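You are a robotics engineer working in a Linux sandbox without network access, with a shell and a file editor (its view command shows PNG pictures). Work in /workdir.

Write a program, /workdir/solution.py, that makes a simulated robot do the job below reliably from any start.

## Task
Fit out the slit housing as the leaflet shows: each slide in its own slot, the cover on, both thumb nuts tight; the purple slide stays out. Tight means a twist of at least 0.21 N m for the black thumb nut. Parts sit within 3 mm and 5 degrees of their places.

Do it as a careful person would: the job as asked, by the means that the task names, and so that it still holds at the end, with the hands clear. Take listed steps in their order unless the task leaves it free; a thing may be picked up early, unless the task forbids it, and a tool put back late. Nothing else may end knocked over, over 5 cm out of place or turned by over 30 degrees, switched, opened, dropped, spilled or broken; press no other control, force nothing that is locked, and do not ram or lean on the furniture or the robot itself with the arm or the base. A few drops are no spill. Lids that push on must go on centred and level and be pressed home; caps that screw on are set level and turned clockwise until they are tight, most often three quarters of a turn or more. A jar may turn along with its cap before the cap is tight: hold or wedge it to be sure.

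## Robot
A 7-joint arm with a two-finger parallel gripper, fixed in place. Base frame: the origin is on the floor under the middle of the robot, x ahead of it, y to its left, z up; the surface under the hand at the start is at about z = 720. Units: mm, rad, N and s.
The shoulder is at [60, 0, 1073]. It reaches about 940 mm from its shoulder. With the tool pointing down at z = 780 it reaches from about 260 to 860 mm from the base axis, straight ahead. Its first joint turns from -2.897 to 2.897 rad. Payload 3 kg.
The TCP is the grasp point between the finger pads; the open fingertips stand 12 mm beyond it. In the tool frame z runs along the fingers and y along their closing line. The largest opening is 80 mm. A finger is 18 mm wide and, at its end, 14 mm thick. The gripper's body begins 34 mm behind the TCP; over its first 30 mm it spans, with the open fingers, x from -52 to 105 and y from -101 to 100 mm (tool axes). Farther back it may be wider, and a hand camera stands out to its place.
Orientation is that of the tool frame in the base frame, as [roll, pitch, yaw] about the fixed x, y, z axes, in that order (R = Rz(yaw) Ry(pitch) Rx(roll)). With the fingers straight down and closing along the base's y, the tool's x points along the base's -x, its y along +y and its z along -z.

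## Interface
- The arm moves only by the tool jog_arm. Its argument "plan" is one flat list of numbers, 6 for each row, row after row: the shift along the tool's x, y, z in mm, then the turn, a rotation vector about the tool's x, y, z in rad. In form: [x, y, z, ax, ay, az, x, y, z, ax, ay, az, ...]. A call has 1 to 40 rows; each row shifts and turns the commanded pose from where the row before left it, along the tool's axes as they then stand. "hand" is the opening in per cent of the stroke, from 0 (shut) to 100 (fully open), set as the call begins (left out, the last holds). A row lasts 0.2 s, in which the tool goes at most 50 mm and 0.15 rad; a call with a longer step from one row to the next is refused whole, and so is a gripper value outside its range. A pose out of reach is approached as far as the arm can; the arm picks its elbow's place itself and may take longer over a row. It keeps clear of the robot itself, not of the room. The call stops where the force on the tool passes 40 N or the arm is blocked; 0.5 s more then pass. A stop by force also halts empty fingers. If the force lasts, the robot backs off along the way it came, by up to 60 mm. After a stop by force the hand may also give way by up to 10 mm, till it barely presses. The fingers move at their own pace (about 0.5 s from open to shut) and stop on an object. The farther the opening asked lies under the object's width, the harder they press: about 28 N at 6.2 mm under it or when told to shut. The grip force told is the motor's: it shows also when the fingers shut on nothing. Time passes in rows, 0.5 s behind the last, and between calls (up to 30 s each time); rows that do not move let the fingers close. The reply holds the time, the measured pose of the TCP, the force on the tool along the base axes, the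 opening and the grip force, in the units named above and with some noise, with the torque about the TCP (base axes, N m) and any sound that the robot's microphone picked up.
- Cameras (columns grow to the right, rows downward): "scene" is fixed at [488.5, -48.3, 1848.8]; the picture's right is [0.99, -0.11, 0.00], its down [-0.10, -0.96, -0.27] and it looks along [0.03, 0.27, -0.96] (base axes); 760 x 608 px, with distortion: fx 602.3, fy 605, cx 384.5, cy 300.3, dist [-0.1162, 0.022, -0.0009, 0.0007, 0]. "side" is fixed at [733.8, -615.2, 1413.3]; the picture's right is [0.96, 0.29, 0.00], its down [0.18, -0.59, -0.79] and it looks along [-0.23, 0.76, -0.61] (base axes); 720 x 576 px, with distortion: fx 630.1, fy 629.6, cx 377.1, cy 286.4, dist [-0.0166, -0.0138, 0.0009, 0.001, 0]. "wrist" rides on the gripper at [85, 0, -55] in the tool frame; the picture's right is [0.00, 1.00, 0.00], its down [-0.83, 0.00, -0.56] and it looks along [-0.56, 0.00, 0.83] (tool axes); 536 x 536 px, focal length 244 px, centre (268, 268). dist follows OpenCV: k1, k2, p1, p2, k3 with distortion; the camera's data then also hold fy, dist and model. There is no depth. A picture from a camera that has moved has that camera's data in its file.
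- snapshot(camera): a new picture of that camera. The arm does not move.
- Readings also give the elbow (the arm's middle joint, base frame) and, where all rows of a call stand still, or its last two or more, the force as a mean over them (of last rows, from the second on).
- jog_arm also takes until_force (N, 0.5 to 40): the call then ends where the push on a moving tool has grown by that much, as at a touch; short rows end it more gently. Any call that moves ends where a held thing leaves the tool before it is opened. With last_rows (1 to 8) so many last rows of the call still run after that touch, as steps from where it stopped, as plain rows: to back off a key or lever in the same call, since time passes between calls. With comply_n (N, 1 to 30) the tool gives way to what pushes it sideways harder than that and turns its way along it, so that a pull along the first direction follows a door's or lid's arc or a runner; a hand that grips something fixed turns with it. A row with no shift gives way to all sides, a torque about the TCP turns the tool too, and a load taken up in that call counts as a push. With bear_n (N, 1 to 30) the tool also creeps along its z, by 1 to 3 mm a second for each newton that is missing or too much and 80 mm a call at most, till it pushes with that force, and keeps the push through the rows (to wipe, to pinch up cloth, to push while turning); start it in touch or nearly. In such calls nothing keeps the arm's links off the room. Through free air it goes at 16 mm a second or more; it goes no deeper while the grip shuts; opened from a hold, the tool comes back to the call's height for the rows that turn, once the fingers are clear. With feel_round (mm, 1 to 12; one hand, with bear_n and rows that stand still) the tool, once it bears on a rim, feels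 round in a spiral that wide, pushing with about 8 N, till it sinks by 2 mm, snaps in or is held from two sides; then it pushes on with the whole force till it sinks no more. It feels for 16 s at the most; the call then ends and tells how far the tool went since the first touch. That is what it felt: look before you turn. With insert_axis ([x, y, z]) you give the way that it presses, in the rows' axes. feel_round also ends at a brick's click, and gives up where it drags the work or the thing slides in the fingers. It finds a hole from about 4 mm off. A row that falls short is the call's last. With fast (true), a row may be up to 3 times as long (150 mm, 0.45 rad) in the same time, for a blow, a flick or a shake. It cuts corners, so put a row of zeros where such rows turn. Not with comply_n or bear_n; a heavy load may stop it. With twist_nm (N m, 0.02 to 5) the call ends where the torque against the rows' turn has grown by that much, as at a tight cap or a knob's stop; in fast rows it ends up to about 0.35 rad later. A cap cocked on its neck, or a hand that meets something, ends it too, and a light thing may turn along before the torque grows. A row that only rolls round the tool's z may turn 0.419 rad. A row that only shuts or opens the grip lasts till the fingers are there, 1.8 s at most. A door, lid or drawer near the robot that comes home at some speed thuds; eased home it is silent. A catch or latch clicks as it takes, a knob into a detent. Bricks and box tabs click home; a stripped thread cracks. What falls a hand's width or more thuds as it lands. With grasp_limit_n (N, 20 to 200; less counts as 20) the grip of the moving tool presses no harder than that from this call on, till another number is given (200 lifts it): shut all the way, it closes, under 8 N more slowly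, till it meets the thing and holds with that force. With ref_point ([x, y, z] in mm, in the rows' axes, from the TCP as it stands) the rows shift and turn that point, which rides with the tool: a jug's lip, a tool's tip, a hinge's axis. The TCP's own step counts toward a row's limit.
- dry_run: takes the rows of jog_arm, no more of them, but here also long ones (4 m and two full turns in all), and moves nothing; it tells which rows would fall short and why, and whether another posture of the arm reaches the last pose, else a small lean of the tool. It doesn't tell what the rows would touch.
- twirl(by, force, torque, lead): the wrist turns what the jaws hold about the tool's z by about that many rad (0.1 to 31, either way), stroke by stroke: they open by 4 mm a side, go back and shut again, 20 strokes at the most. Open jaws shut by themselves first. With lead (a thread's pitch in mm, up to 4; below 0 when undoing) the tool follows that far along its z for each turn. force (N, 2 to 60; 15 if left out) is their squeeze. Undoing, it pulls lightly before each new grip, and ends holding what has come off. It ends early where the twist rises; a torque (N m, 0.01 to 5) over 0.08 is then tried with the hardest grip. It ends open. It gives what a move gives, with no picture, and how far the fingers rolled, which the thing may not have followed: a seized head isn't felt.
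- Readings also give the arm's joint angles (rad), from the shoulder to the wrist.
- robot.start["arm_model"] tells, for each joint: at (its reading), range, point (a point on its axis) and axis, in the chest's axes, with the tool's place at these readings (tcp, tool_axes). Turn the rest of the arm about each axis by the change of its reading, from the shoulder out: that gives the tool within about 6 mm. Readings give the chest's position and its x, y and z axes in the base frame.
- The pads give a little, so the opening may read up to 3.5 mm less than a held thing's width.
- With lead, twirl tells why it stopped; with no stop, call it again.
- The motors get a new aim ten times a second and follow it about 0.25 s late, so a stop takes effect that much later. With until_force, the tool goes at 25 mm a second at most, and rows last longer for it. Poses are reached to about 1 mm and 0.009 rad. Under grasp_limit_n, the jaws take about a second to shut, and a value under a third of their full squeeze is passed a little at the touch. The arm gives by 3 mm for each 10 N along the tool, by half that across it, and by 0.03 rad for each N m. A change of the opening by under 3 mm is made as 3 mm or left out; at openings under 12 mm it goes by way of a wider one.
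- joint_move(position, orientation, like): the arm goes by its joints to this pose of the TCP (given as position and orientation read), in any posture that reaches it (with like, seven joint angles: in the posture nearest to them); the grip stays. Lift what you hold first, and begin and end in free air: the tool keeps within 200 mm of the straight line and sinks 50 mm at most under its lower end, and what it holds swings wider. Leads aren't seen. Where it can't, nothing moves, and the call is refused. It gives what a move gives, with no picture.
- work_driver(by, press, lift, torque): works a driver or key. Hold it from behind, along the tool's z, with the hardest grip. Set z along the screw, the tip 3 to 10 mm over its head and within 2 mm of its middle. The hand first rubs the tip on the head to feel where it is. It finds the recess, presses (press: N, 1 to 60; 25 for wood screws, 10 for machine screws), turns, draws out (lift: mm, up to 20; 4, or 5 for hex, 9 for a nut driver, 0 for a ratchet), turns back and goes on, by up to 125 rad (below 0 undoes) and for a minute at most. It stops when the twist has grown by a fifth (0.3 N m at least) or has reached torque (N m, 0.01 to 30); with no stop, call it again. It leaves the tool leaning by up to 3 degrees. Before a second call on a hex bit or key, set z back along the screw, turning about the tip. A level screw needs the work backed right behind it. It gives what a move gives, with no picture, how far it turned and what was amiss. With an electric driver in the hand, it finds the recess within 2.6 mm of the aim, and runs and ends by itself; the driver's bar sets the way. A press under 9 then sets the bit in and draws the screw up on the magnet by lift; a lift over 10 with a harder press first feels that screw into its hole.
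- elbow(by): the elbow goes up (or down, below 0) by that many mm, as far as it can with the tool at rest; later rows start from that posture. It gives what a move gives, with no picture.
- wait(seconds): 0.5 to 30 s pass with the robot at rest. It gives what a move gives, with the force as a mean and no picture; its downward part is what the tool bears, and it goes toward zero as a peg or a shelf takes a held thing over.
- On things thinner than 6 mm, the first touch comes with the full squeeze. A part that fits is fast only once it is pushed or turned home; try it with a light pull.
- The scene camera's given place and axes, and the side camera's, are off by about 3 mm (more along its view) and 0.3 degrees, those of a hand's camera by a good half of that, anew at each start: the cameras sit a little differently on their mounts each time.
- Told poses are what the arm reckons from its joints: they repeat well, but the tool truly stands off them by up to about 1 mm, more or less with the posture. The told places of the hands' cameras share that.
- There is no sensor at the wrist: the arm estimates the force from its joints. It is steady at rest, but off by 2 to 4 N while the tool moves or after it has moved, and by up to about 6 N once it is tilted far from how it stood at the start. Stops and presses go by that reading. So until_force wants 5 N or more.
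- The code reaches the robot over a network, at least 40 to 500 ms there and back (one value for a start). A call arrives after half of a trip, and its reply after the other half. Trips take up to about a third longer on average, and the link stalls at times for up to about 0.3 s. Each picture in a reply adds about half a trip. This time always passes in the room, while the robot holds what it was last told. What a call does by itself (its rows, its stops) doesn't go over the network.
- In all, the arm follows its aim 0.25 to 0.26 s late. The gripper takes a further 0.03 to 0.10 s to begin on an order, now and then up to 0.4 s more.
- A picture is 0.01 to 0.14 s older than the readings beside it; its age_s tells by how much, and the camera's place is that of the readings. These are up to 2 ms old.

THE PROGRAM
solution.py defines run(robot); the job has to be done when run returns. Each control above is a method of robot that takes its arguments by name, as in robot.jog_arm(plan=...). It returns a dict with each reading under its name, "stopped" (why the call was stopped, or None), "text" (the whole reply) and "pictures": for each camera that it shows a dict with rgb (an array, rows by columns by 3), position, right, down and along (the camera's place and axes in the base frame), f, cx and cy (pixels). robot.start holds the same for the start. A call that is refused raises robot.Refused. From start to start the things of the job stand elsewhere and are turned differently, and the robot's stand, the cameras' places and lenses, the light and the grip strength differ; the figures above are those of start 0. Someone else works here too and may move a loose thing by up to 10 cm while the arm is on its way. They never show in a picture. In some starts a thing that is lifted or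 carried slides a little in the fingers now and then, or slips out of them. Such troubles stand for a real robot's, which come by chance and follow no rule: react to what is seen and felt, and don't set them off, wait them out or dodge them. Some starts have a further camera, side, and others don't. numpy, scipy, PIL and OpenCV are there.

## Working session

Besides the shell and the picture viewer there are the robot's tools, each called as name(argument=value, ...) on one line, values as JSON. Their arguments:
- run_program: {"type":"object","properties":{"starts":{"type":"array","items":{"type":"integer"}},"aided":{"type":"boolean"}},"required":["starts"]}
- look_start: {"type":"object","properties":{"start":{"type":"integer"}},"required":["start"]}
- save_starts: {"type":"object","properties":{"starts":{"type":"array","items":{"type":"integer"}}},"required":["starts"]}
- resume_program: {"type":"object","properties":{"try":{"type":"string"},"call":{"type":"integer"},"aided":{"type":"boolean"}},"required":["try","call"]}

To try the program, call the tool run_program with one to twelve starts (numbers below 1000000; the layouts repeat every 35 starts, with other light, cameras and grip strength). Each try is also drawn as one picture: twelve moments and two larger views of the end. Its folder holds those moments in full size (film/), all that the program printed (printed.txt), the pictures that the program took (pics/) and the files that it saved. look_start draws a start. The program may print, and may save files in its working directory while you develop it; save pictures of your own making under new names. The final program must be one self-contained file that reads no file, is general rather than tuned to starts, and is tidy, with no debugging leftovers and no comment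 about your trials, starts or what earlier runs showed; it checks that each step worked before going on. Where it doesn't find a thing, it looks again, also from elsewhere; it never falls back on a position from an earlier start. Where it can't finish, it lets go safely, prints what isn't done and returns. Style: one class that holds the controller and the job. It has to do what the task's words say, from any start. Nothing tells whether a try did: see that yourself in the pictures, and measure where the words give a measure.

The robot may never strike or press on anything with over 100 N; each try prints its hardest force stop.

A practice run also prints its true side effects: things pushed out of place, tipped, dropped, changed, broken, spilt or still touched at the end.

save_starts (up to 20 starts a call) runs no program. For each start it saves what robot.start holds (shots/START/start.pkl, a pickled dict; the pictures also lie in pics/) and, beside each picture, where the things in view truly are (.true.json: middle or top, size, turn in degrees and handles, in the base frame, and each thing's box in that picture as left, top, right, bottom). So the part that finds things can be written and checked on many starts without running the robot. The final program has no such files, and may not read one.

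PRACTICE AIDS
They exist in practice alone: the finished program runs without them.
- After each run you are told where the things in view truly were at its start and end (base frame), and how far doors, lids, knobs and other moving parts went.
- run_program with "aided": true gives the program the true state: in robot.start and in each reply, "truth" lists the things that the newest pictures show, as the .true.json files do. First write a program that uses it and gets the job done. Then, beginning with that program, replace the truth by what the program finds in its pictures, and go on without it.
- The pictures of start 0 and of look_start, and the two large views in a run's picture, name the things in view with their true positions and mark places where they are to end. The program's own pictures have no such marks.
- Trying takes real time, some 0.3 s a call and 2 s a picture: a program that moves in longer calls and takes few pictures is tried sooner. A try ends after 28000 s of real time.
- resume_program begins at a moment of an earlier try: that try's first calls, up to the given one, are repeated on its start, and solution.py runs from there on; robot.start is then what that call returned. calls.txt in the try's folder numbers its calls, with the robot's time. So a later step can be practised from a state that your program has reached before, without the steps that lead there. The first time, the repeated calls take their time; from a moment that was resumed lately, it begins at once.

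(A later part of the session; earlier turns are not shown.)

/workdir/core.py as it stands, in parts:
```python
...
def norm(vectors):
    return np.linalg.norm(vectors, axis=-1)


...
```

View /workdir/runs/057_start76/film.png

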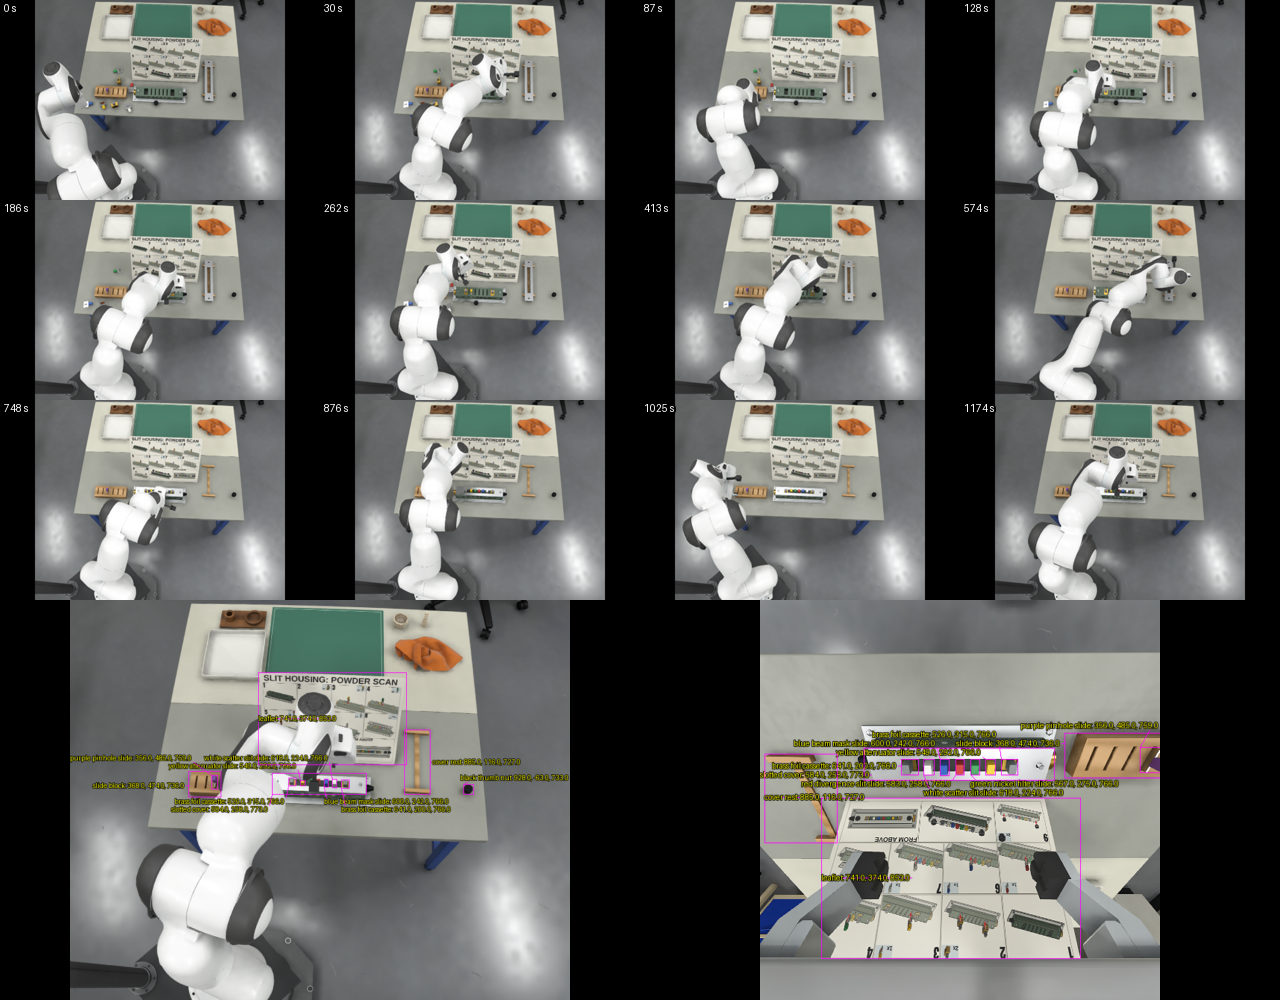

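```bash
cd /workdir && for r in 036 040 041 057; do for d in runs/${r}_start*; do echo "$d: $(grep -E 'slipped out' $d/dev.txt | sed -E 's/.*the (.*) slipped.*/\1/' | tr '\n' ',')"; done; done
```

```text
runs/036_start20: 
runs/036_start31: cover,
runs/036_start34: 
runs/036_start4: 
runs/040_start40: yellow,second nut,
runs/040_start43: 
runs/040_start47: 
runs/040_start48: yellow,blue,
runs/040_start49: 
runs/040_start50: red,white,
runs/040_start51: 
runs/040_start52: blue,
runs/040_start53: 
runs/040_start54: 
runs/040_start55: second cassette,second nut,
runs/040_start56: second nut,
runs/041_start47: 
runs/041_start57: 
runs/041_start58: 
runs/041_start59: cover,second nut,
runs/041_start60: second cassette,green,
runs/041_start61: 
runs/041_start62: 
runs/041_start63: 
runs/041_start64: 
runs/041_start65: 
runs/041_start67: 
runs/041_start68: blue,blue,blue,
runs/057_start57: 
runs/057_start66: yellow,yellow,
runs/057_start69: 
runs/057_start70: 
runs/057_start71: green,blue,blue,
runs/057_start72: 
runs/057_start73: 
runs/057_start74: yellow,yellow,green,green,red,
runs/057_start75: yellow,green,red,
runs/057_start76: first nut,first nut,first nut,first nut,
runs/057_start77: 
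runs/057_start78: 
```

```bash
cd /workdir && cat runs/04[01]_start*/dev.txt runs/057_start*/dev.txt | grep -E "stop sinks" | sed -E 's/^\[[0-9]+\] +//; s/[-0-9.]+ [-0-9.]+$//; s/[0-9.]+/N/g' | sort | uniq -c; grep -h -B2 -A6 "passed its limit" runs/057_start57/dev.txt | cut -c1-170; for d in runs/057_start*; do echo "$d $(grep -E 'sinks (True|False)|INSERT .nut' $d/dev.txt | sed -E 's/^\[[0-9]+\] +//; s/INSERT (.nut) (lean[0-9]+).*/| \2/; s/sinks (.)[a-z]+ (.*) \[[^[]*$/\1 \2/' | tr '\n' ' ' | cut -c1-300)"; done
```

```text
[466]   housing 0.45/0.45 (0.0,0.2,0.0|-0.0,0.0,-0.1)
[466]   grip 0.47/0.80 (0.2,0.1,0.2|-0.0,0.0,-0.0) 
[470]   stop feel insert r 10: the force on the tool passed its limit at 97 N (the re 800.6 0.02
[471]   stop new insert r 2: it sank and bears again, or is held from two sides 800.6 0.01
[471]   sinks True [0.1, 0.0, 0.0] [1.8, -1.1, 2.0]
[471]   caught True (-0.5,0.9,6.9|0.1,-0.3,0.3)
[472]   grip 0.17/0.74 (-1.1,-0.2,-0.9|0.0,0.0,0.0) 
[472]   caught True (0.7,0.8,7.8|0.1,-0.3,0.2)
[481]   housing 0.68/0.68 (-0.1,0.7,0.2|-0.0,-0.0,-0.0)
runs/057_start57 | lean0 T [0.1, 0.0, 0.0] | lean0 T [0.0, 0.0, 0.0] 
runs/057_start66 | lean0 T [1.0, 0.2, -0.2] | lean0 T [0.1, 0.1, -0.5] 
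runs/057_start69 | lean20 T [-0.1, 2.7, -2.5] | lean0 T [2.0, 1.1, -1.9] 
runs/057_start70 | lean0 T [0.0, 0.0, -0.1] | lean0 T [3.3, -1.3, -1.9] 
runs/057_start71 | lean5 T [0.2, 0.2, -0.8] | lean0 T [0.0, 0.0, 0.0] 
runs/057_start72 | lean0 T [0.0, 0.0, 0.0] | lean0 T [-0.3, -2.6, -2.1] 
runs/057_start73 | lean0 T [0.0, 0.0, 0.0] | lean0 T [1.9, 1.6, -2.9] 
runs/057_start74 | lean0 T [0.1, 0.1, -0.2] | lean0 T [0.4, -3.4, -2.8] 
runs/057_start75 | lean0 T [0.1, 0.0, -0.1] | lean0 T [0.1, 0.0, 0.0] 
runs/057_start76 
runs/057_start77 | lean0 T [0.0, 0.0, 0.0] | lean0 T [2.8, 1.5, -1.7] 
runs/057_start78 | lean0 T [1.4, -0.6, -1.6] | lean0 T [3.0, -1.6, -2.8] 
```

```bash
cd /workdir && grep -l "sinks " runs/*/dev.txt | sed -E 's/runs.([0-9]+).*/\1/' | uniq -c | tr '\n' ' '; echo; for r in $(grep -l "sinks " runs/*/dev.txt | sed -E 's/runs.([0-9]+).*/\1/' | uniq); do f=$(ls -d runs/${r}_*/ | head -1); echo "$r $(grep -E '^BESIDE|nudges=.*lane=14,$' $f/solution.py | grep -E 'BESIDE|spins=range' | cut -c1-110 | tr '\n' ' ')"; done | cut -c1-200; grep -B1 -h "sinks False" runs/*/dev.txt | cut -c1-160 | head -40
```

```text
      1 031       1 032       6 033       3 035       4 036      10 037       1 039      11 040      12 041      11 057 
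031 BESIDE = 2.2 * np.array([(0, 1), (0, -1), (1, 0), (-1, 0), (2.5, 0), (-2.5, 0)])  # so that a nut is felt to s 
032 BESIDE = 2.2 * np.array([(0, 1), (0, -1), (1, 0), (-1, 0), (2.5, 0), (-2.5, 0)])  # so that a nut is felt to s 
033 BESIDE = 2.2 * np.array([(0, 1), (0, -1), (1, 0), (-1, 0), (2.5, 0), (-2.5, 0)])  # so that a nut is felt to s         spins=range(0, 180, 15), entry=13, caught=12, fall=0, lean=50, nudges=BESIDE,
035 BESIDE = 2.2 * np.array([(0, 1), (0, -1), (1, 0), (-1, 0), (2.5, 0), (-2.5, 0)])  # so that a nut is felt to s         spins=range(0, 180, 15), entry=13, caught=12, fall=0, lean=50, nudges=BESIDE,
036 BESIDE = 2.2 * np.array([(0, 1), (0, -1), (1, 0), (-1, 0), (2.5, 0), (-2.5, 0)])  # so that a nut is felt to s         spins=range(0, 180, 15), entry=13, caught=12, fall=0, lean=50, nudges=BESIDE,
037 BESIDE = 2.2 * np.array([(0, 1), (0, -1), (1, 0), (-1, 0), (2.5, 0), (-2.5, 0)])  # so that a nut is felt to s         spins=range(0, 180, 15), entry=13, caught=12, fall=0, lean=50, nudges=BESIDE,
039 BESIDE = 2.2 * np.array([(0, 1), (0, -1), (1, 0), (-1, 0), (2.5, 0), (-2.5, 0)])  # so that a nut is felt to s         spins=range(0, 180, 15), entry=13, caught=12, fall=0, lean=50, nudges=BESIDE,
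040 BESIDE = 2.2 * np.array([(0, 1), (0, -1), (1, 0), (-1, 0), (2.5, 0), (-2.5, 0)])  # so that a nut is felt to s         spins=range(0, 180, 15), entry=13, caught=12, fall=0, lean=50, nudges=BESIDE,
041 BESIDE = 2.2 * np.array([(0, 1), (0, -1), (1, 0), (-1, 0), (2.5, 0), (-2.5, 0)])  # so that a nut is felt to s         spins=range(0, 180, 15), entry=13, caught=12, fall=0, lean=50, nudges=BESIDE,
057 BESIDE = 2.2 * np.array([(0, 1), (0, -1), (1, 0), (-1, 0), (2.5, 0), (-2.5, 0)])  # so that a nut is felt to s         spins=range(0, 180, 15), entry=13, caught=12, fall=0, lean=50, nudges=BESIDE,
[569]   stop feel insert r 9: touch 803.2 0.01
[570]   sinks False [0.1, 0.1, -0.1] [-8.7, -8.3, 10.5]
--
[568]   stop feel insert r 16: touch 801.9 0.21
[569]   sinks False [-3.0, 3.1, -0.5] [-2.0, -1.7, 9.0]
--
[577]   stop feel insert r 16: touch 801.6 0.16
[578]   sinks False [-0.7, 4.6, -0.1] [-2.8, 1.8, 9.4]
--
[586]   stop feel insert r 15: touch 801.2 0.17
[587]   sinks False [3.0, 1.2, 0.5] [-3.1, 7.3, 8.6]
--
[594]   stop feel insert r 16: touch 802.0 0.2
[595]   sinks False [-3.3, 2.4, -0.6] [-0.6, -1.0, 11.2]
[597]   grip 0.12/0.26 (-0.3,0.1,-0.3|0.0,0.0,0.0) 
[604]   sinks False [-3.5, 3.3, -0.6] [-4.9, 0.7, 6.8]
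[606]   grip 0.10/0.27 (0.1,-0.1,0.1|-0.0,-0.0,0.0) 
[613]   sinks False [4.1, 0.3, 0.2] [0.9, 6.2, 7.2]
--
[650]   stop feel insert r 7: touch 806.4 0.17
[651]   sinks False [-1.9, 4.3, -0.4] [-0.4, 2.8, 10.1]
--
[659]   stop feel insert r 6: touch 805.6 0.15
[660]   sinks False [-1.9, 4.7, 0.2] [3.1, 3.0, 9.6]
--
[668]   stop feel insert r 6: touch 805.3 0.15
[669]   sinks False [-0.3, -2.1, -0.4] [7.0, 0.1, 9.8]
--
[677]   stop feel insert r 8: touch 804.2 0.05
[678]   sinks False [-1.0, -3.1, -0.5] [7.8, -0.7, 8.6]
--
[685]   stop feel insert r 7: touch 805.4 0.26
[686]   sinks False [3.4, 2.1, -1.7] [2.1, 5.2, 6.4]
--
[692]   stop feel insert r 8: touch 802.1 0.04
[693]   sinks False [2.0, 4.2, -1.2] [2.1, 2.2, 8.4]
--
[598]   stop feel insert r 9: touch 804.5 0.02
[599]   sinks False [0.3, -0.7, -1.3] [-3.9, 3.2, 10.9]
--
```

```bash
cd /workdir && for r in 042 043 044 045 046 047 048 049 050 051 052 053 054 055 056; do f=$(ls -d runs/${r}_*/ | head -1); echo "== $f $(wc -l < $f/solution.py)"; if [ $(wc -l < $f/solution.py) -lt 40 ] && grep -q "def go" $f/solution.py && echo $f | grep -q start57; then tail -n +8 $f/solution.py | cut -c1-170; head -8 $f/printed.txt | cut -c1-190; fi; done
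```

```text
== runs/042_start57/ 11
== runs/043_start57/ 12
== runs/044_start57/ 9
    go(0,0,-3,3)
    go(0,0,0,2,bear_n=8,feel_round=4)
[542.5, 47.5, 808.1] [2.1, -1.9, 0.5] 27.1 26.0 [([543.0, 48.0, 803.0], 0, 120.0)]  None
[543.7, 47.2, 801.8] [1.5, -0.7, 1.0] 27.1 26.5 [([545.0, 48.0, 797.0], 0, 120.0)] stopped in row 2: it sank and bears again, or is held from two sides;  [0.0, 0.0, 0.0]
== runs/045_start57/ 9
    go(0,0,0,3,hand=0,grasp_limit_n=20)
    go(0,0,-18.5,16,until_force=6)
[542.5, 47.6, 811.3] [1.5, -2.0, 0.6] 27.1 21.7 [([543.0, 48.0, 807.0], 0, 120.0)]  None
[543.0, 46.4, 794.9] [4.0, -3.2, -0.9] 27.1 20.4 [([545.0, 48.0, 797.0], 0, 120.0)] stopped in row 15: the force on the tool changed by as much as was ask None
== runs/046_start57/ 29
    f=open('x.txt','w')
    def go(x,y,z,n=1,**k):
        r=S['r']=robot.jog_arm(plan=[*map(float,np.array([x,y,z])@R/n),0,0,0]*n,**k)
        S['aim']=np.array(r['position']) if r['stopped'] else S['aim']+(x,y,z); return r
    def to(p,n=2):
        go(*(p-S['aim']),n)
        for _ in range(2):
            e=p-np.array(S['r']['position'])
            if np.linalg.norm(e)>.3: go(*e)
    def stop(r):
        m=re.search(r'limit at (\d+)',r['stopped'] or ''); return m.group(1)+'N' if m else '-' if not r['stopped'] else 'sank' if 'sank' in r['stopped'] else 't'
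    C=np.array([543.9,47.0,802.0])
    def regrip(g):
        go(0,0,0,3,hand=50); to(C); go(0,0,0,3,hand=0,grasp_limit_n=g); r=go(0,0,10,8,until_force=20); return stop(r),nut(r)
    go(0,0,-3,3); go(0,0,0,2,bear_n=8,feel_round=4)
    for g in (32,20):
        for rad in (0,1.2,2.0):
            for a in np.arange(0,360,60 if rad else 180):
                s=regrip(g); to(C+(rad*np.cos(np.radians(a)),rad*np.sin(np.radians(a)),9.5))
                r=go(0,0,-18.5,16,until_force=6)
                print(g,rad,a,s,stop(r),np.round(r['position']-C,1),nut(r),file=f,flush=True)
                if nut(r) and nut(r)[0][2]>798: go(0,0,0,2,bear_n=8,feel_round=4)
== runs/047_start57/ 30
    f=open('x.txt','w')
    def go(x,y,z,n=1,**k):
        r=S['r']=robot.jog_arm(plan=[*map(float,np.array([x,y,z])@R/n),0,0,0]*n,**k)
        if 'limit at' in (r['stopped'] or ''): print('   FORCE',np.round([x,y,z],1),k,r['position'],r['width'],r['stopped'][:70],file=f,flush=True)
        S['aim']=np.array(r['position']) if r['stopped'] else S['aim']+(x,y,z); return r
    def to(p,n=2):
        go(*(p-S['aim']),n)
        for _ in range(2):
            e=p-np.array(S['r']['position'])
            if np.linalg.norm(e)>.3: go(*e)
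    def stop(r):
        m=re.search(r'limit at (\d+)',r['stopped'] or ''); return m.group(1)+'N' if m else '-' if not r['stopped'] else 'sank' if 'sank' in r['stopped'] else 't'
    C=np.array([543.9,47.0,802.0])
    def regrip(g):
        go(0,0,0,3,hand=50); to(C); go(0,0,0,3,hand=0,grasp_limit_n=g); r=go(0,0,10,8,until_force=20); return stop(r),nut(r)
    go(0,0,-3,3); go(0,0,0,2,bear_n=8,feel_round=4)
    for g in (32,20):
        for rad in (0,1.2,2.0):
            for a in np.arange(0,360,60 if rad else 180):
                s=regrip(g); to(C+(rad*np.cos(np.radians(a)),rad*np.sin(np.radians(a)),9.5))
                r=go(0,0,-18.5,16,until_force=6)
                print(g,rad,a,s,stop(r),np.round(r['position']-C,1),nut(r),file=f,flush=True)
                if nut(r) and nut(r)[0][2]>798: go(0,0,0,2,bear_n=8,feel_round=4)
== runs/048_start57/ 38
    f=open('x.txt','w')
    def go(x,y,z,n=1,**k):
        r=S['r']=robot.jog_arm(plan=[*map(float,np.array([x,y,z])@R/n),0,0,0]*n,**k)
        if 'limit at' in (r['stopped'] or ''): print('   FORCE',np.round([x,y,z],1),k,r['position'],r['width'],r['stopped'][:70],file=f,flush=True)
        S['aim']=np.array(r['position']) if r['stopped'] else S['aim']+(x,y,z); return r
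    def to(p,n=2):
        go(*(p-S['aim']),n)
        for _ in range(2):
            e=p-np.array(S['r']['position'])
            if np.linalg.norm(e)>.3: go(*e)
    def stop(r):
        m=re.search(r'limit at (\d+)',r['stopped'] or ''); return m.group(1)+'N' if m else '-' if not r['stopped'] else 'sank' if 'sank' in r['stopped'] else 't'
    C=np.array([543.9,47.0,802.0])
    def regrip(g):
        go(0,0,0,3,hand=50); to(C); go(0,0,0,3,hand=0,grasp_limit_n=g); r=go(0,0,10,8,until_force=20); return stop(r),nut(r)
    go(0,0,-3,3); go(0,0,0,2,bear_n=8,feel_round=4)
    rng=np.random.default_rng(1)
    def rot(v,n=2): S['r']=robot.jog_arm(plan=[0,0,0,*map(float,np.array(v)/n)]*n)
    for i in range(260):
        g=(32,20)[i%2]; rad=rng.uniform(0.5,2.6); a=rng.uniform(0,6.28); y=rng.uniform(0,0.6); t=np.r_[rng.normal(0,0.015,2),0]
        go(0,0,0,3,hand=50); rot([0,0,y]); to(C); go(0,0,0,3,hand=0,grasp_limit_n=g); r=go(0,0,10,5,until_force=20)
        if r['stopped'] or not nut(r) or nut(r)[0][2]<803: print('stuck',r['stopped'],nut(r),file=f); break
        rot([0,0,-y]); rot(t,1)
        to(C+(rad*np.cos(a),rad*np.sin(a),9.5))
        r=go(0,0,-18.5,16,until_force=6); s=stop(r)
        r=go(0,0,0,2,bear_n=8,feel_round=4)
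        if nut(r) and nut(r)[0][2]>798:
            go(0,0,4,2); to(C+(0,0,7)); r=go(0,0,0,2,bear_n=8,feel_round=4); s+=' again'
        print(g,round(rad,1),round(a,1),s,stop(r),np.round(r['position']-C,1),nut(r),file=f,flush=True)
        go(0,0,0,3,hand=50)
        rot(Rotation.from_matrix(Rotation.from_euler('xyz',S['r']['orientation']).as_matrix().T@R).as_rotvec(),2)
== runs/049_start57/ 40
== runs/050_start57/ 13
    P=np.array(robot.start['position'])
    r=go(0,0,0,3,hand=0,grasp_limit_n=20)
    go(0,0,-6,5)
    for i in range(8):
        r=go(0,0,-0.7,2)
        if nut(r)[0][0][2]<798: break
[542.5, 47.6, 811.3] [1.5, -2.0, 0.6] 27.1 21.7 [([543.0, 48.0, 807.0], 0, 120.0)]  None
[542.6, 47.4, 805.0] [2.5, -1.9, 1.0] 27.1 21.8 [([543.0, 48.0, 800.0], 0, 120.0)]  None
[542.6, 47.4, 805.0] [2.4, -1.9, 1.0] 27.1 21.9 [([543.0, 48.0, 800.0], 0, 120.0)]  None
[542.7, 47.5, 804.2] [2.5, -2.4, 1.6] 27.1 22.3 [([543.0, 48.0, 799.0], 0, 120.0)]  None
[543.1, 47.6, 803.7] [3.2, -2.1, 2.4] 27.1 22.1 [([544.0, 48.0, 799.0], 0, 120.0)]  None
[543.1, 47.6, 803.8] [3.6, -2.0, 3.6] 27.1 22.3 [([544.0, 48.0, 799.0], 0, 120.0)]  None
[542.9, 46.3, 800.6] [11.0, -2.6, -8.8] 27.1 22.0 [([545.0, 48.0, 797.0], 0, 120.0)]  None
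== runs/051_start57/ 13
    show(robot.wait(seconds=0.5))
    print([(t['centre'],t['tilt'],t['yaw']) for t in robot.start['truth'] if 'cass' in t['name']])
    r=go(0,0,0,3,hand=26/0.8)
    print(r['text'][-420:])
    print([(t['centre'],t['tilt'],t['yaw']) for t in r['truth'] if 'cass' in t['name']])
    show(robot.wait(seconds=0.5))
[545.4, -160.6, 782.3] [2.5, -0.3, 1.5] 11.9 26.6 []  None
[([546.0, 0.0, 766.0], 0, -90.0), ([545.0, -161.0, 766.0], 0, -90.0)]
[545.1, -160.5, 782.3] [1.7, -0.6, 0.7] 26.1 0.0 [] stopped in row 1: the force on the tool passed its limit at 40 N (the  None
274, 0.454, -0.04, 2.332, 0.049, 0.36, -0.358]
elbow: [264.0, -60.9, 1321.0]
joints allow a turn about the tool's z of: [3.142, -4.014]
chest position: [-0.1, 0.2, 1072.9]
chest axes: [[1.0, 0.0, 0.0], [0.0, 1.0, 0.0], [0.0, 0.0, 1.0]]
== runs/052_start61/ 2021
== runs/053_start61/ 2030
== runs/054_start61/ 2030
== runs/055_start42/ 2036
== runs/056_start65/ 5
```

```bash
cd /workdir && cat runs/047_start57/x.txt | cut -c1-150; echo; wc -l runs/048_start57/x.txt runs/049_start57/x.txt; grep -c FORCE runs/048_start57/x.txt runs/049_start57/x.txt; grep -A1 FORCE runs/04[89]_start57/x.txt | cut -c1-220 | head -30; tail -14 runs/049_start57/solution.py
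```

```text
32 0 0 ('-', [[545.0, 47.0, 807.0]]) t [0.1 0.5 0.5] [[545.0, 48.0, 797.0]]
32 0 180 ('-', [[545.0, 49.0, 807.0]]) t [-0.5 -0.2  0. ] [[545.0, 48.0, 797.0]]
32 1.2 0 ('-', [[545.0, 48.0, 807.0]]) t [2.1 0.  3.6] [[547.0, 48.0, 800.0]]
32 1.2 60 ('-', [[544.0, 48.0, 806.0]]) t [0.  0.5 0.3] [[545.0, 48.0, 797.0]]
32 1.2 120 ('-', [[545.0, 48.0, 806.0]]) t [0.  0.6 1.7] [[545.0, 48.0, 797.0]]
32 1.2 180 ('-', [[546.0, 47.0, 807.0]]) t [-0.8 -0.2  0.2] [[545.0, 48.0, 797.0]]
32 1.2 240 ('-', [[545.0, 48.0, 806.0]]) t [-1.3 -0.9  1.6] [[545.0, 48.0, 797.0]]
32 1.2 300 ('-', [[545.0, 47.0, 806.0]]) t [ 1.4 -0.3  1.9] [[546.0, 47.0, 799.0]]
32 2.0 0 ('-', [[545.0, 48.0, 805.0]]) t [3.1 0.7 4.2] [[549.0, 49.0, 800.0]]
32 2.0 60 ('-', [[546.0, 47.0, 806.0]]) t [1.  1.3 3.6] [[546.0, 49.0, 799.0]]
   FORCE [0 0 0] {'bear_n': 8, 'feel_round': 4} [544.1, 47.6, 805.5] 26.7 stopped in row 2: the force on the tool passed its limit at 95 N (the 
32 2.0 120 ('-', [[545.0, 48.0, 806.0]]) t [-0.7  1.   2. ] [[545.0, 49.0, 799.0]]
32 2.0 180 ('-', [[546.0, 48.0, 806.0]]) t [-0.9 -0.5  1. ] [[545.0, 48.0, 797.0]]
32 2.0 240 ('-', [[545.0, 47.0, 806.0]]) t [-0.8 -2.3  3.8] [[544.0, 45.0, 800.0]]
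32 2.0 300 ('-', [[545.0, 48.0, 807.0]]) t [ 0.5 -0.9  1.8] [[546.0, 47.0, 799.0]]
20 0 0 ('-', [[545.0, 48.0, 807.0]]) t [0.3 0.6 0. ] [[545.0, 48.0, 797.0]]
20 0 180 ('-', [[545.0, 48.0, 806.0]]) t [-0.4  0.   0.5] [[545.0, 48.0, 797.0]]
20 1.2 0 ('-', [[545.0, 48.0, 806.0]]) t [-0.2  0.1  2.3] [[545.0, 48.0, 797.0]]
20 1.2 60 ('-', [[544.0, 48.0, 806.0]]) t [0.5 0.6 1.7] [[545.0, 48.0, 797.0]]
20 1.2 120 ('-', [[545.0, 48.0, 806.0]]) t [0.  0.1 1.2] [[545.0, 48.0, 797.0]]
20 1.2 180 ('-', [[546.0, 47.0, 806.0]]) t [-0.6 -0.1  0.2] [[545.0, 48.0, 797.0]]
20 1.2 240 ('-', [[545.0, 48.0, 806.0]]) t [-0.3  0.4  1.2] [[545.0, 48.0, 797.0]]
20 1.2 300 ('-', [[545.0, 48.0, 806.0]]) t [ 1.  -0.7  2.6] [[546.0, 47.0, 799.0]]
20 2.0 0 ('-', [[546.0, 48.0, 806.0]]) t [2.5 0.7 3.4] [[548.0, 49.0, 800.0]]
20 2.0 60 ('-', [[545.0, 48.0, 807.0]]) t [1.3 2.  2.8] [[547.0, 50.0, 800.0]]
20 2.0 120 ('-', [[546.0, 47.0, 806.0]]) t [0.2 0.4 1.9] [[545.0, 48.0, 797.0]]
20 2.0 180 ('-', [[545.0, 48.0, 806.0]]) t [-0.8 -0.2  1.7] [[545.0, 48.0, 797.0]]
20 2.0 240 ('-', [[545.0, 48.0, 806.0]]) t [-0.5 -1.3  3. ] [[545.0, 46.0, 799.0]]
20 2.0 300 ('-', [[545.0, 48.0, 806.0]]) t [ 0.8 -1.   2.4] [[547.0, 47.0, 799.0]]

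  13 runs/048_start57/x.txt
  54 runs/049_start57/x.txt
  67 total
runs/048_start57/x.txt:0
runs/049_start57/x.txt:4
runs/049_start57/x.txt:   FORCE [0 0 0] {'bear_n': 8, 'feel_round': 4} [538.6, 48.4, 799.5] 2.6 stopped in row 2: the force on the tool passed its limit at 47 N (the 
runs/049_start57/x.txt-20 1.8 5.1 t 47N [-5.3  1.4 -2.5] [[520.0, 25.0, 790.0]]
--
runs/049_start57/x.txt:   FORCE [0 0 0] {'bear_n': 8, 'feel_round': 4} [538.7, 51.3, 799.6] 0.0 stopped in row 2: the force on the tool passed its limit at 52 N (the 
runs/049_start57/x.txt-32 0.6 2.8 t 52N [-5.2  4.3 -2.4] [[520.0, 25.0, 790.0]]
--
runs/049_start57/x.txt:   FORCE [0 0 0] {'bear_n': 8, 'feel_round': 4} [543.3, 47.8, 799.2] 0.0 stopped in row 2: the force on the tool passed its limit at 42 N (the 
runs/049_start57/x.txt-20 1.0 3.5 t 42N [-0.6  0.8 -2.8] [[520.0, 25.0, 790.0]]
--
runs/049_start57/x.txt:   FORCE [0 0 0] {'bear_n': 8, 'feel_round': 4} [542.7, 46.1, 799.4] 0.0 stopped in row 2: the force on the tool passed its limit at 40 N (the 
runs/049_start57/x.txt-32 2.3 4.6 t 40N [-1.2 -0.9 -2.6] [[520.0, 25.0, 790.0]]
        g=(32,20)[i%2]; rad=rng.uniform(0.5,2.6); a=rng.uniform(0,6.28); y=rng.uniform(0.3,0.8); t=np.r_[rng.normal(0,0.015,2),0]
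        go(0,0,0,3,hand=50); rot([0,0,y]); to(C); go(0,0,0,3,hand=0,grasp_limit_n=g); rot([0,0,-y]); r=go(0,0,10,5,until_force=20)
        if r['stopped'] or not nut(r) or nut(r)[0][2]<803: print('stuck',r['stopped'],nut(r),file=f); S['n']=S.get('n',0)+1
        if S.get('n',0)>25 or not nut(r): break
        if r['stopped']: continue
        rot(t,1)
        to(C+(rad*np.cos(a),rad*np.sin(a),9.5))
        r=go(0,0,-18.5,16,until_force=6); s=stop(r)
        r=go(0,0,0,2,bear_n=8,feel_round=4)
        if nut(r) and nut(r)[0][2]>798:
            go(0,0,4,2); to(C+(0,0,7)); r=go(0,0,0,2,bear_n=8,feel_round=4); s+=' again'
        print(g,round(rad,1),round(a,1),s,stop(r),np.round(r['position']-C,1),nut(r),file=f,flush=True)
        go(0,0,0,3,hand=50)
        rot(Rotation.from_matrix(Rotation.from_euler('xyz',S['r']['orientation']).as_matrix().T@R).as_rotvec(),2)
```

```bash
cd /workdir && cat runs/048_start57/x.txt runs/049_start57/x.txt | grep -v -E "FORCE|stuck" | sort -k2 -n | cut -c1-100 | head -30; cat runs/04[01]_start*/dev.txt runs/057_start*/dev.txt runs/037_start*/dev.txt| grep -A1 "sinks True" | grep caught | sed -E 's/.*\(([-0-9.]+),([-0-9.]+),([-0-9.]+).*/\1 \2 \3/' | python3 -c "
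import sys,numpy as np
a=np.loadtxt(sys.stdin); print(len(a),a.mean(0),a.std(0)); print(np.percentile(np.hypot(a[:,0],a[:,1]),[25,50,75,90,100]))"
```

```text
32 0.5 4.1 t sank [0.2 0.2 2.2] [[545.0, 48.0, 797.0]]
20 0.6 3.3 t sank [-0.1  0.3  1.7] [[545.0, 48.0, 797.0]]
20 0.6 3.3 t sank [-1.1 -0.3 -0.7] [[545.0, 48.0, 797.0]]
32 0.6 2.8 t 52N [-5.2  4.3 -2.4] [[520.0, 25.0, 790.0]]
20 0.7 1.3 t sank [0.  0.1 1.2] [[545.0, 48.0, 797.0]]
20 0.7 4.0 t sank [-0.6 -0.1  1.1] [[545.0, 48.0, 797.0]]
32 0.7 1.6 t sank [1.2 1.7 2.1] [[545.0, 48.0, 797.0]]
32 0.7 3.9 t - [-0.1 -0.1  1.4] [[545.0, 48.0, 797.0]]
32 0.7 3.9 t sank [0.7 0.9 1.7] [[545.0, 48.0, 797.0]]
20 0.9 6.2 t sank [0.8 1.2 2.2] [[545.0, 48.0, 797.0]]
32 0.9 2.5 t sank [-0.4 -0.5 -0.1] [[545.0, 48.0, 797.0]]
20 1.0 0.5 t - [-8.1  3.4 -2.8] [[520.0, 25.0, 790.0]]
20 1.0 3.5 t 42N [-0.6  0.8 -2.8] [[520.0, 25.0, 790.0]]
20 1.0 4.0 t sank [-0.2  0.4  1. ] [[545.0, 48.0, 797.0]]
20 1.0 5.3 t sank [ 2.7  1.5 -3.4] [[545.0, 46.0, 797.0]]
32 1.0 4.8 t sank [0.  0.3 1.4] [[545.0, 48.0, 797.0]]
20 1.1 4.8 t sank [-0.1  0.5  2.4] [[545.0, 48.0, 797.0]]
20 1.3 2.6 t - [ 4.7  5.  -0.2] [[545.0, 47.0, 797.0]]
32 1.3 1.9 t sank [1.2 1.3 2.2] [[545.0, 48.0, 797.0]]
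32 1.3 2.4 t sank [1.1 1.5 2.3] [[545.0, 48.0, 797.0]]
20 1.4 5.2 t sank [-0.4  0.1  1.2] [[545.0, 48.0, 797.0]]
20 1.4 5.2 t sank [0.4 0.6 0.5] [[545.0, 48.0, 797.0]]
32 1.4 5.4 t sank [1.  1.3 1. ] [[545.0, 48.0, 797.0]]
20 1.5 0.8 t sank [ 0.4  0.7 -0.4] [[545.0, 48.0, 797.0]]
20 1.5 0.8 t sank [0.2 0.3 2.1] [[545.0, 48.0, 797.0]]
32 1.5 1.3 t sank [0.7 0.9 1.2] [[545.0, 48.0, 797.0]]
32 1.5 5.6 t sank [1.2 1.4 2. ] [[545.0, 48.0, 797.0]]
20 1.6 1.2 t sank [-1.6 -1.   1.7] [[545.0, 48.0, 797.0]]
20 1.6 4.7 t sank [-0.6 -0.2  1.2] [[545.0, 48.0, 797.0]]
20 1.6 4.7 t sank [1.  1.1 2.6] [[545.0, 48.0, 797.0]]
86 [0.06627907 0.04069767 8.65581395] [0.79058566 0.7197186  0.73825764]
[0.51705558 0.83657463 1.11803399 1.76486747 2.75862284]
```

```bash
cd /workdir && cat > solution.py <<'E'
import numpy as np, re
from scipy.spatial.transform import Rotation
def nut(r): return [np.round(t['centre'],2).tolist()+[t['tilt']] for t in r.get('truth') or [] if 'nut' in t['name'] and t['centre'][2]>760]
def run(robot):
    R=Rotation.from_euler('xyz',robot.start['orientation']).as_matrix()
    S={'r':robot.start,'aim':np.array(robot.start['position'])}
    f=open('x.txt','w'); print(np.round(R,2).tolist(),robot.start['position'],nut(robot.start),file=f)
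    def go(x,y,z,n=1,**k):
        r=S['r']=robot.jog_arm(plan=[*map(float,np.array([x,y,z])@R/n),0,0,0]*n,**k)
        S['aim']=np.array(r['position']) if r['stopped'] else S['aim']+(x,y,z); return r
    def to(p,n=2):
        go(*(p-S['aim']),n)
        for _ in range(2):
            e=p-np.array(S['r']['position'])
            if np.linalg.norm(e)>.3: go(*e)
    def stop(r):
        m=re.search(r'limit at (\d+)',r['stopped'] or ''); return m.group(1)+'N' if m else '-' if not r['stopped'] else 'sank' if 'sank' in r['stopped'] else 't'
    def rot(v,n=1): S['r']=robot.jog_arm(plan=[0,0,0,*map(float,np.array(v)/n)]*n)
    rng=np.random.default_rng(1); off=np.zeros(2)
    for i in range(70):
        r=go(0,0,-18.5,16,until_force=6); s=stop(r); n1=nut(r)
        r=go(0,0,0,2,bear_n=8,feel_round=4)
        print(np.round(off,1),s,n1,stop(r),r['position'],r['width'],file=f,flush=True)
        if r['width']<20 or not nut(r): break
        if nut(r)[0][2]<798 or i==0: C=np.array(r['position'])
        r=go(0,0,9,5,until_force=20)
        if r['stopped']: print('stuck',r['stopped'],file=f); break
        rot(Rotation.from_matrix(Rotation.from_euler('xyz',S['r']['orientation']).as_matrix().T@R).as_rotvec())
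        rad=(0.3,1,2.2)[i%3]; a=rng.uniform(0,6.28); off=rad*np.array([np.cos(a),np.sin(a)])
        to(C+(*off,8+rng.uniform(0,1)))
E
```

```text
(no output)
```

resume_program(try="057_start57", call=469, aided=true)

```text
start 57: the program ran to its end; ended at 1112 s after 140 calls; force stops 1, the hardest at 42 N; side effects: op nut0 is still touched; picture: runs/058_start57/film.png
truly, at the start (base frame, mm): yellow attenuator slide middle [482.0, 46.0, 727.0], turned 0.0 degrees; green nickel filter slide middle [607.0, 31.0, 728.0], turned -174.0 degrees; red divergence slit slide middle [647.0, 324.0, 725.0], turned -67.0 degrees; blue beam mask slide middle [443.0, 6.0, 725.0], turned 152.0 degrees; white scatter slit slide middle [463.0, 245.0, 725.0], turned 64.0 degrees; brass foil cassette middle [678.0, 160.0, 749.0], turned 166.0 degrees; brass foil cassette middle [457.0, 136.0, 749.0], turned -34.0 degrees; slotted cover middle [605.0, -439.0, 737.0], turned 15.0 degrees; black thumb nut middle [479.0, -129.0, 733.0], turned 74.0 degrees; black thumb nut middle [434.0, -236.0, 733.0], turned 35.0 degrees; purple pinhole slide middle [545.0, 241.0, 759.0], turned -90.0 degrees; slide block middle [545.0, 225.0, 736.0], turned -90.0 degrees
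truly, at the end (base frame, mm): yellow attenuator slide middle [545.0, -32.0, 766.0], turned -90.0 degrees; green nickel filter slide middle [545.0, -56.0, 766.0], turned 90.0 degrees; red divergence slit slide middle [545.0, -80.0, 766.0], turned 90.0 degrees; blue beam mask slide middle [545.0, -104.0, 766.0], turned 90.0 degrees; white scatter slit slide middle [545.0, -128.0, 766.0], turned 90.0 degrees; brass foil cassette middle [545.0, 1.0, 766.0], turned 91.0 degrees; brass foil cassette middle [545.0, -161.0, 766.0], turned -90.0 degrees; slotted cover middle [546.0, -80.0, 773.0], turned 90.0 degrees; black thumb nut middle [545.0, 48.0, 797.0], turned 109.0 degrees; black thumb nut middle [434.0, -236.0, 733.0], turned 35.0 degrees; slide block middle [545.0, 225.0, 736.0], turned -90.0 degrees; purple pinhole slide middle [545.0, 241.0, 759.0], turned -90.0 degrees; leaflet middle [739.0, -110.0, 853.0], turned -90.0 degrees
```

```bash
cd /workdir && cat runs/058_start57/x.txt | cut -c1-140
```

```text
[[-0.71, -0.71, 0.0], [-0.71, 0.71, 0.0], [-0.0, 0.0, -1.0]] [542.0, 47.3, 810.6] [[543.0, 48.0, 806.0, 0]]
[0. 0.] t [[545.0, 48.0, 797.0, 0]] sank [542.6, 46.1, 800.4] 27.1
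[-0.3 -0. ] t [[545.0, 48.0, 797.0, 0]] sank [542.1, 45.7, 801.1] 27.1
[0.6 0.8] t [[545.0, 48.0, 797.0, 0]] sank [542.5, 45.7, 802.1] 27.1
[-0.8  2. ] t [[545.0, 49.0, 799.0, 1]] sank [542.5, 46.1, 803.8] 27.1
[ 0.1 -0.3] t [[545.0, 48.0, 797.0, 0]] sank [542.4, 45.8, 804.4] 26.7
[-1.  -0.3] t [[545.0, 48.0, 797.0, 0]] sank [542.2, 45.8, 804.7] 26.7
[ 0.  -2.2] t [[545.0, 48.0, 797.0, 0]] sank [542.0, 45.6, 805.7] 26.7
[-0.1  0.3] t [[545.0, 48.0, 797.0, 0]] sank [542.3, 45.5, 805.7] 26.7
[-0.3  0.9] t [[545.0, 48.0, 797.0, 0]] sank [542.1, 45.6, 805.6] 26.7
[1.5 1.6] t [[547.0, 49.0, 800.0, 1]] sank [542.2, 45.5, 805.6] 26.7
[0.1 0.3] t [[545.0, 48.0, 797.0, 0]] sank [542.3, 45.8, 805.6] 26.7
[-0. -1.] t [[545.0, 48.0, 799.0, 0]] sank [541.7, 44.9, 805.6] 26.7
[-2.2  0.2] t [[544.0, 48.0, 798.0, 3]] sank [541.2, 44.5, 807.0] 26.7
[ 0.3 -0.1] t [[545.0, 48.0, 797.0, 0]] sank [541.3, 44.6, 806.8] 26.7
[-1.  -0.3] t [[545.0, 48.0, 797.0, 0]] sank [540.9, 44.2, 807.2] 26.7
[1.2 1.9] t [[546.0, 51.0, 800.0, 0]] sank [540.8, 44.2, 807.2] 26.7
[-0.3 -0. ] t [[545.0, 48.0, 797.0, 0]] sank [540.5, 44.4, 807.5] 26.7
[-0.7 -0.7] t [[545.0, 48.0, 797.0, 0]] sank [540.6, 44.0, 807.7] 26.7
[-1.7 -1.4] t [[543.0, 46.0, 800.0, 0]] sank [540.2, 43.6, 807.9] 26.7
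[0.3 0.1] t [[545.0, 48.0, 797.0, 0]] - [540.7, 44.4, 815.6] 26.1
[-1.   0.3] t [[545.0, 48.0, 797.0, 0]] 42N [539.7, 49.9, 821.7] 0.0
```

```bash
cd /workdir && sed -n '/PICK cove/,/SITS cove/p' runs/057_start66/dev.txt | cut -c1-130 | awk 'NR<=24 || NR>=38'; grep -n "leaflet" runs/057_start69/dev.txt; grep -c stop runs/057_start69/dev.txt; grep -E "SOUND|SETBACK|travel|hop" runs/057_start69/dev.txt | head
```

```text
[451] PICK cove (312.1,100.7,24.0) w54 o68 lean15 cost1.0 slant0
[459]  confirm cove 0.82/0.82 moved 0.2 [ 0.1  0.1 -0. ]
[467]   lifted 29.1 53.5
[468]   grip 0.36/0.58 (0.1,-0.0,-0.4|0.1,0.0,-0.0) 
[468] INSERT cove lean15 cam+0.3 h0 cost0.1
[477]   grip 0.38/0.75 (17.9,-0.2,12.4|-0.1,-0.2,-0.1) 
[482]   stop feel insert r 11: touch 806.9 0.25
[482]   caught False (0.3,-0.1,19.6|0.1,-0.1,-0.1)
[484]   grip 0.43/0.73 (-0.2,0.2,-0.3|-0.2,2.3,0.0) 
[490]   stop feel insert r 11: touch 806.9 0.28
[490]   caught False (-1.3,-0.5,19.8|0.1,-0.1,-0.2)
[492]   grip 0.39/0.75 (1.8,-0.2,0.4|-0.1,2.4,-0.0) 
[497]   stop feel insert r 12: touch 807.2 0.17
[497]   caught False (0.8,-0.2,19.9|0.1,0.1,0.4)
[499]   grip 0.34/0.74 (-0.3,0.2,-0.5|-0.2,2.4,-0.0) 
[505]   stop feel insert r 11: touch 807.2 0.17
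[505]   caught False (-1.7,1.1,20.5|0.0,-0.2,-0.4)
[507]   grip 0.40/0.72 (-0.3,-0.2,0.4|-0.0,2.1,-0.0) 
[513]   stop feel insert r 10: touch 807.3 0.28
[513]   caught False (0.3,-0.5,20.0|0.0,0.2,-0.4)
[515]   grip 0.37/0.70 (-0.3,0.1,0.2|-0.2,2.3,0.1) 
[521]   stop feel insert r 10: touch 807.4 0.14
[521]   caught False (-1.8,-0.2,20.1|0.2,-0.2,0.2)
[523]   grip 0.36/0.62 (-0.3,-0.3,0.1|0.1,2.1,-0.1) 
[561]   caught False (-1.7,0.5,20.5|0.2,0.2,0.1)
[563]  layover cove (390.0,60.0,0.0) 1s
[569]   grip 0.24/0.47 (0.6,0.1,-0.2|-0.2,2.8,-0.0) 
[573]  laid down {'cove': ('(390.0,60.0,0.0)', True)}
[573] SETBACK the cover does not go in
[584]  find cover 0.28 (389.2,72.8,14.0) 90
[584]  find cover 0.78 (389.8,83.7,-0.0) 90
[584]  tilted cover 0.78 (389.7,83.4,-0.5)
[584]  tilted cover 0.78 (389.7,83.4,-0.5)
[584]  looked round (390.0,60.0,3.0)
[584] PICK cove (389.8,83.7,13.7) w54 o68 lean0 cost0.9 slant0
[589]  confirm cove 0.63/0.63 moved 0.5 [-0.4 -0.2 -0. ]
[597]   lifted 25.9 53.5
[598]   grip 0.42/0.55 (-0.0,0.1,0.6|-0.0,-0.1,0.0) 
[598] INSERT cove lean0 cam-0.0 h0 cost0.0
[604]   grip 0.50/0.64 (0.1,-0.2,-0.2|-0.1,0.2,-0.1) 
[609]   stop feel insert r 26: touch 785.1 0.3
[609]   caught True (0.4,0.2,0.4|-0.1,0.3,-0.0)
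[610]   grip 0.59/0.83 (-0.1,-0.1,-0.0|0.3,0.1,0.0) 
[610]   caught True (0.4,0.1,0.4|-0.4,0.4,-0.1)
[621]   housing 0.69/0.69 (0.0,-0.4,-0.1|0.0,-0.0,0.0)
[621]  SITS cove 0.65/0.65 0.4
2:[31]  leaflet 0.67 (57.5,60.1,-0.0) 3
11
[398] SETBACK the cover is not where it was
```

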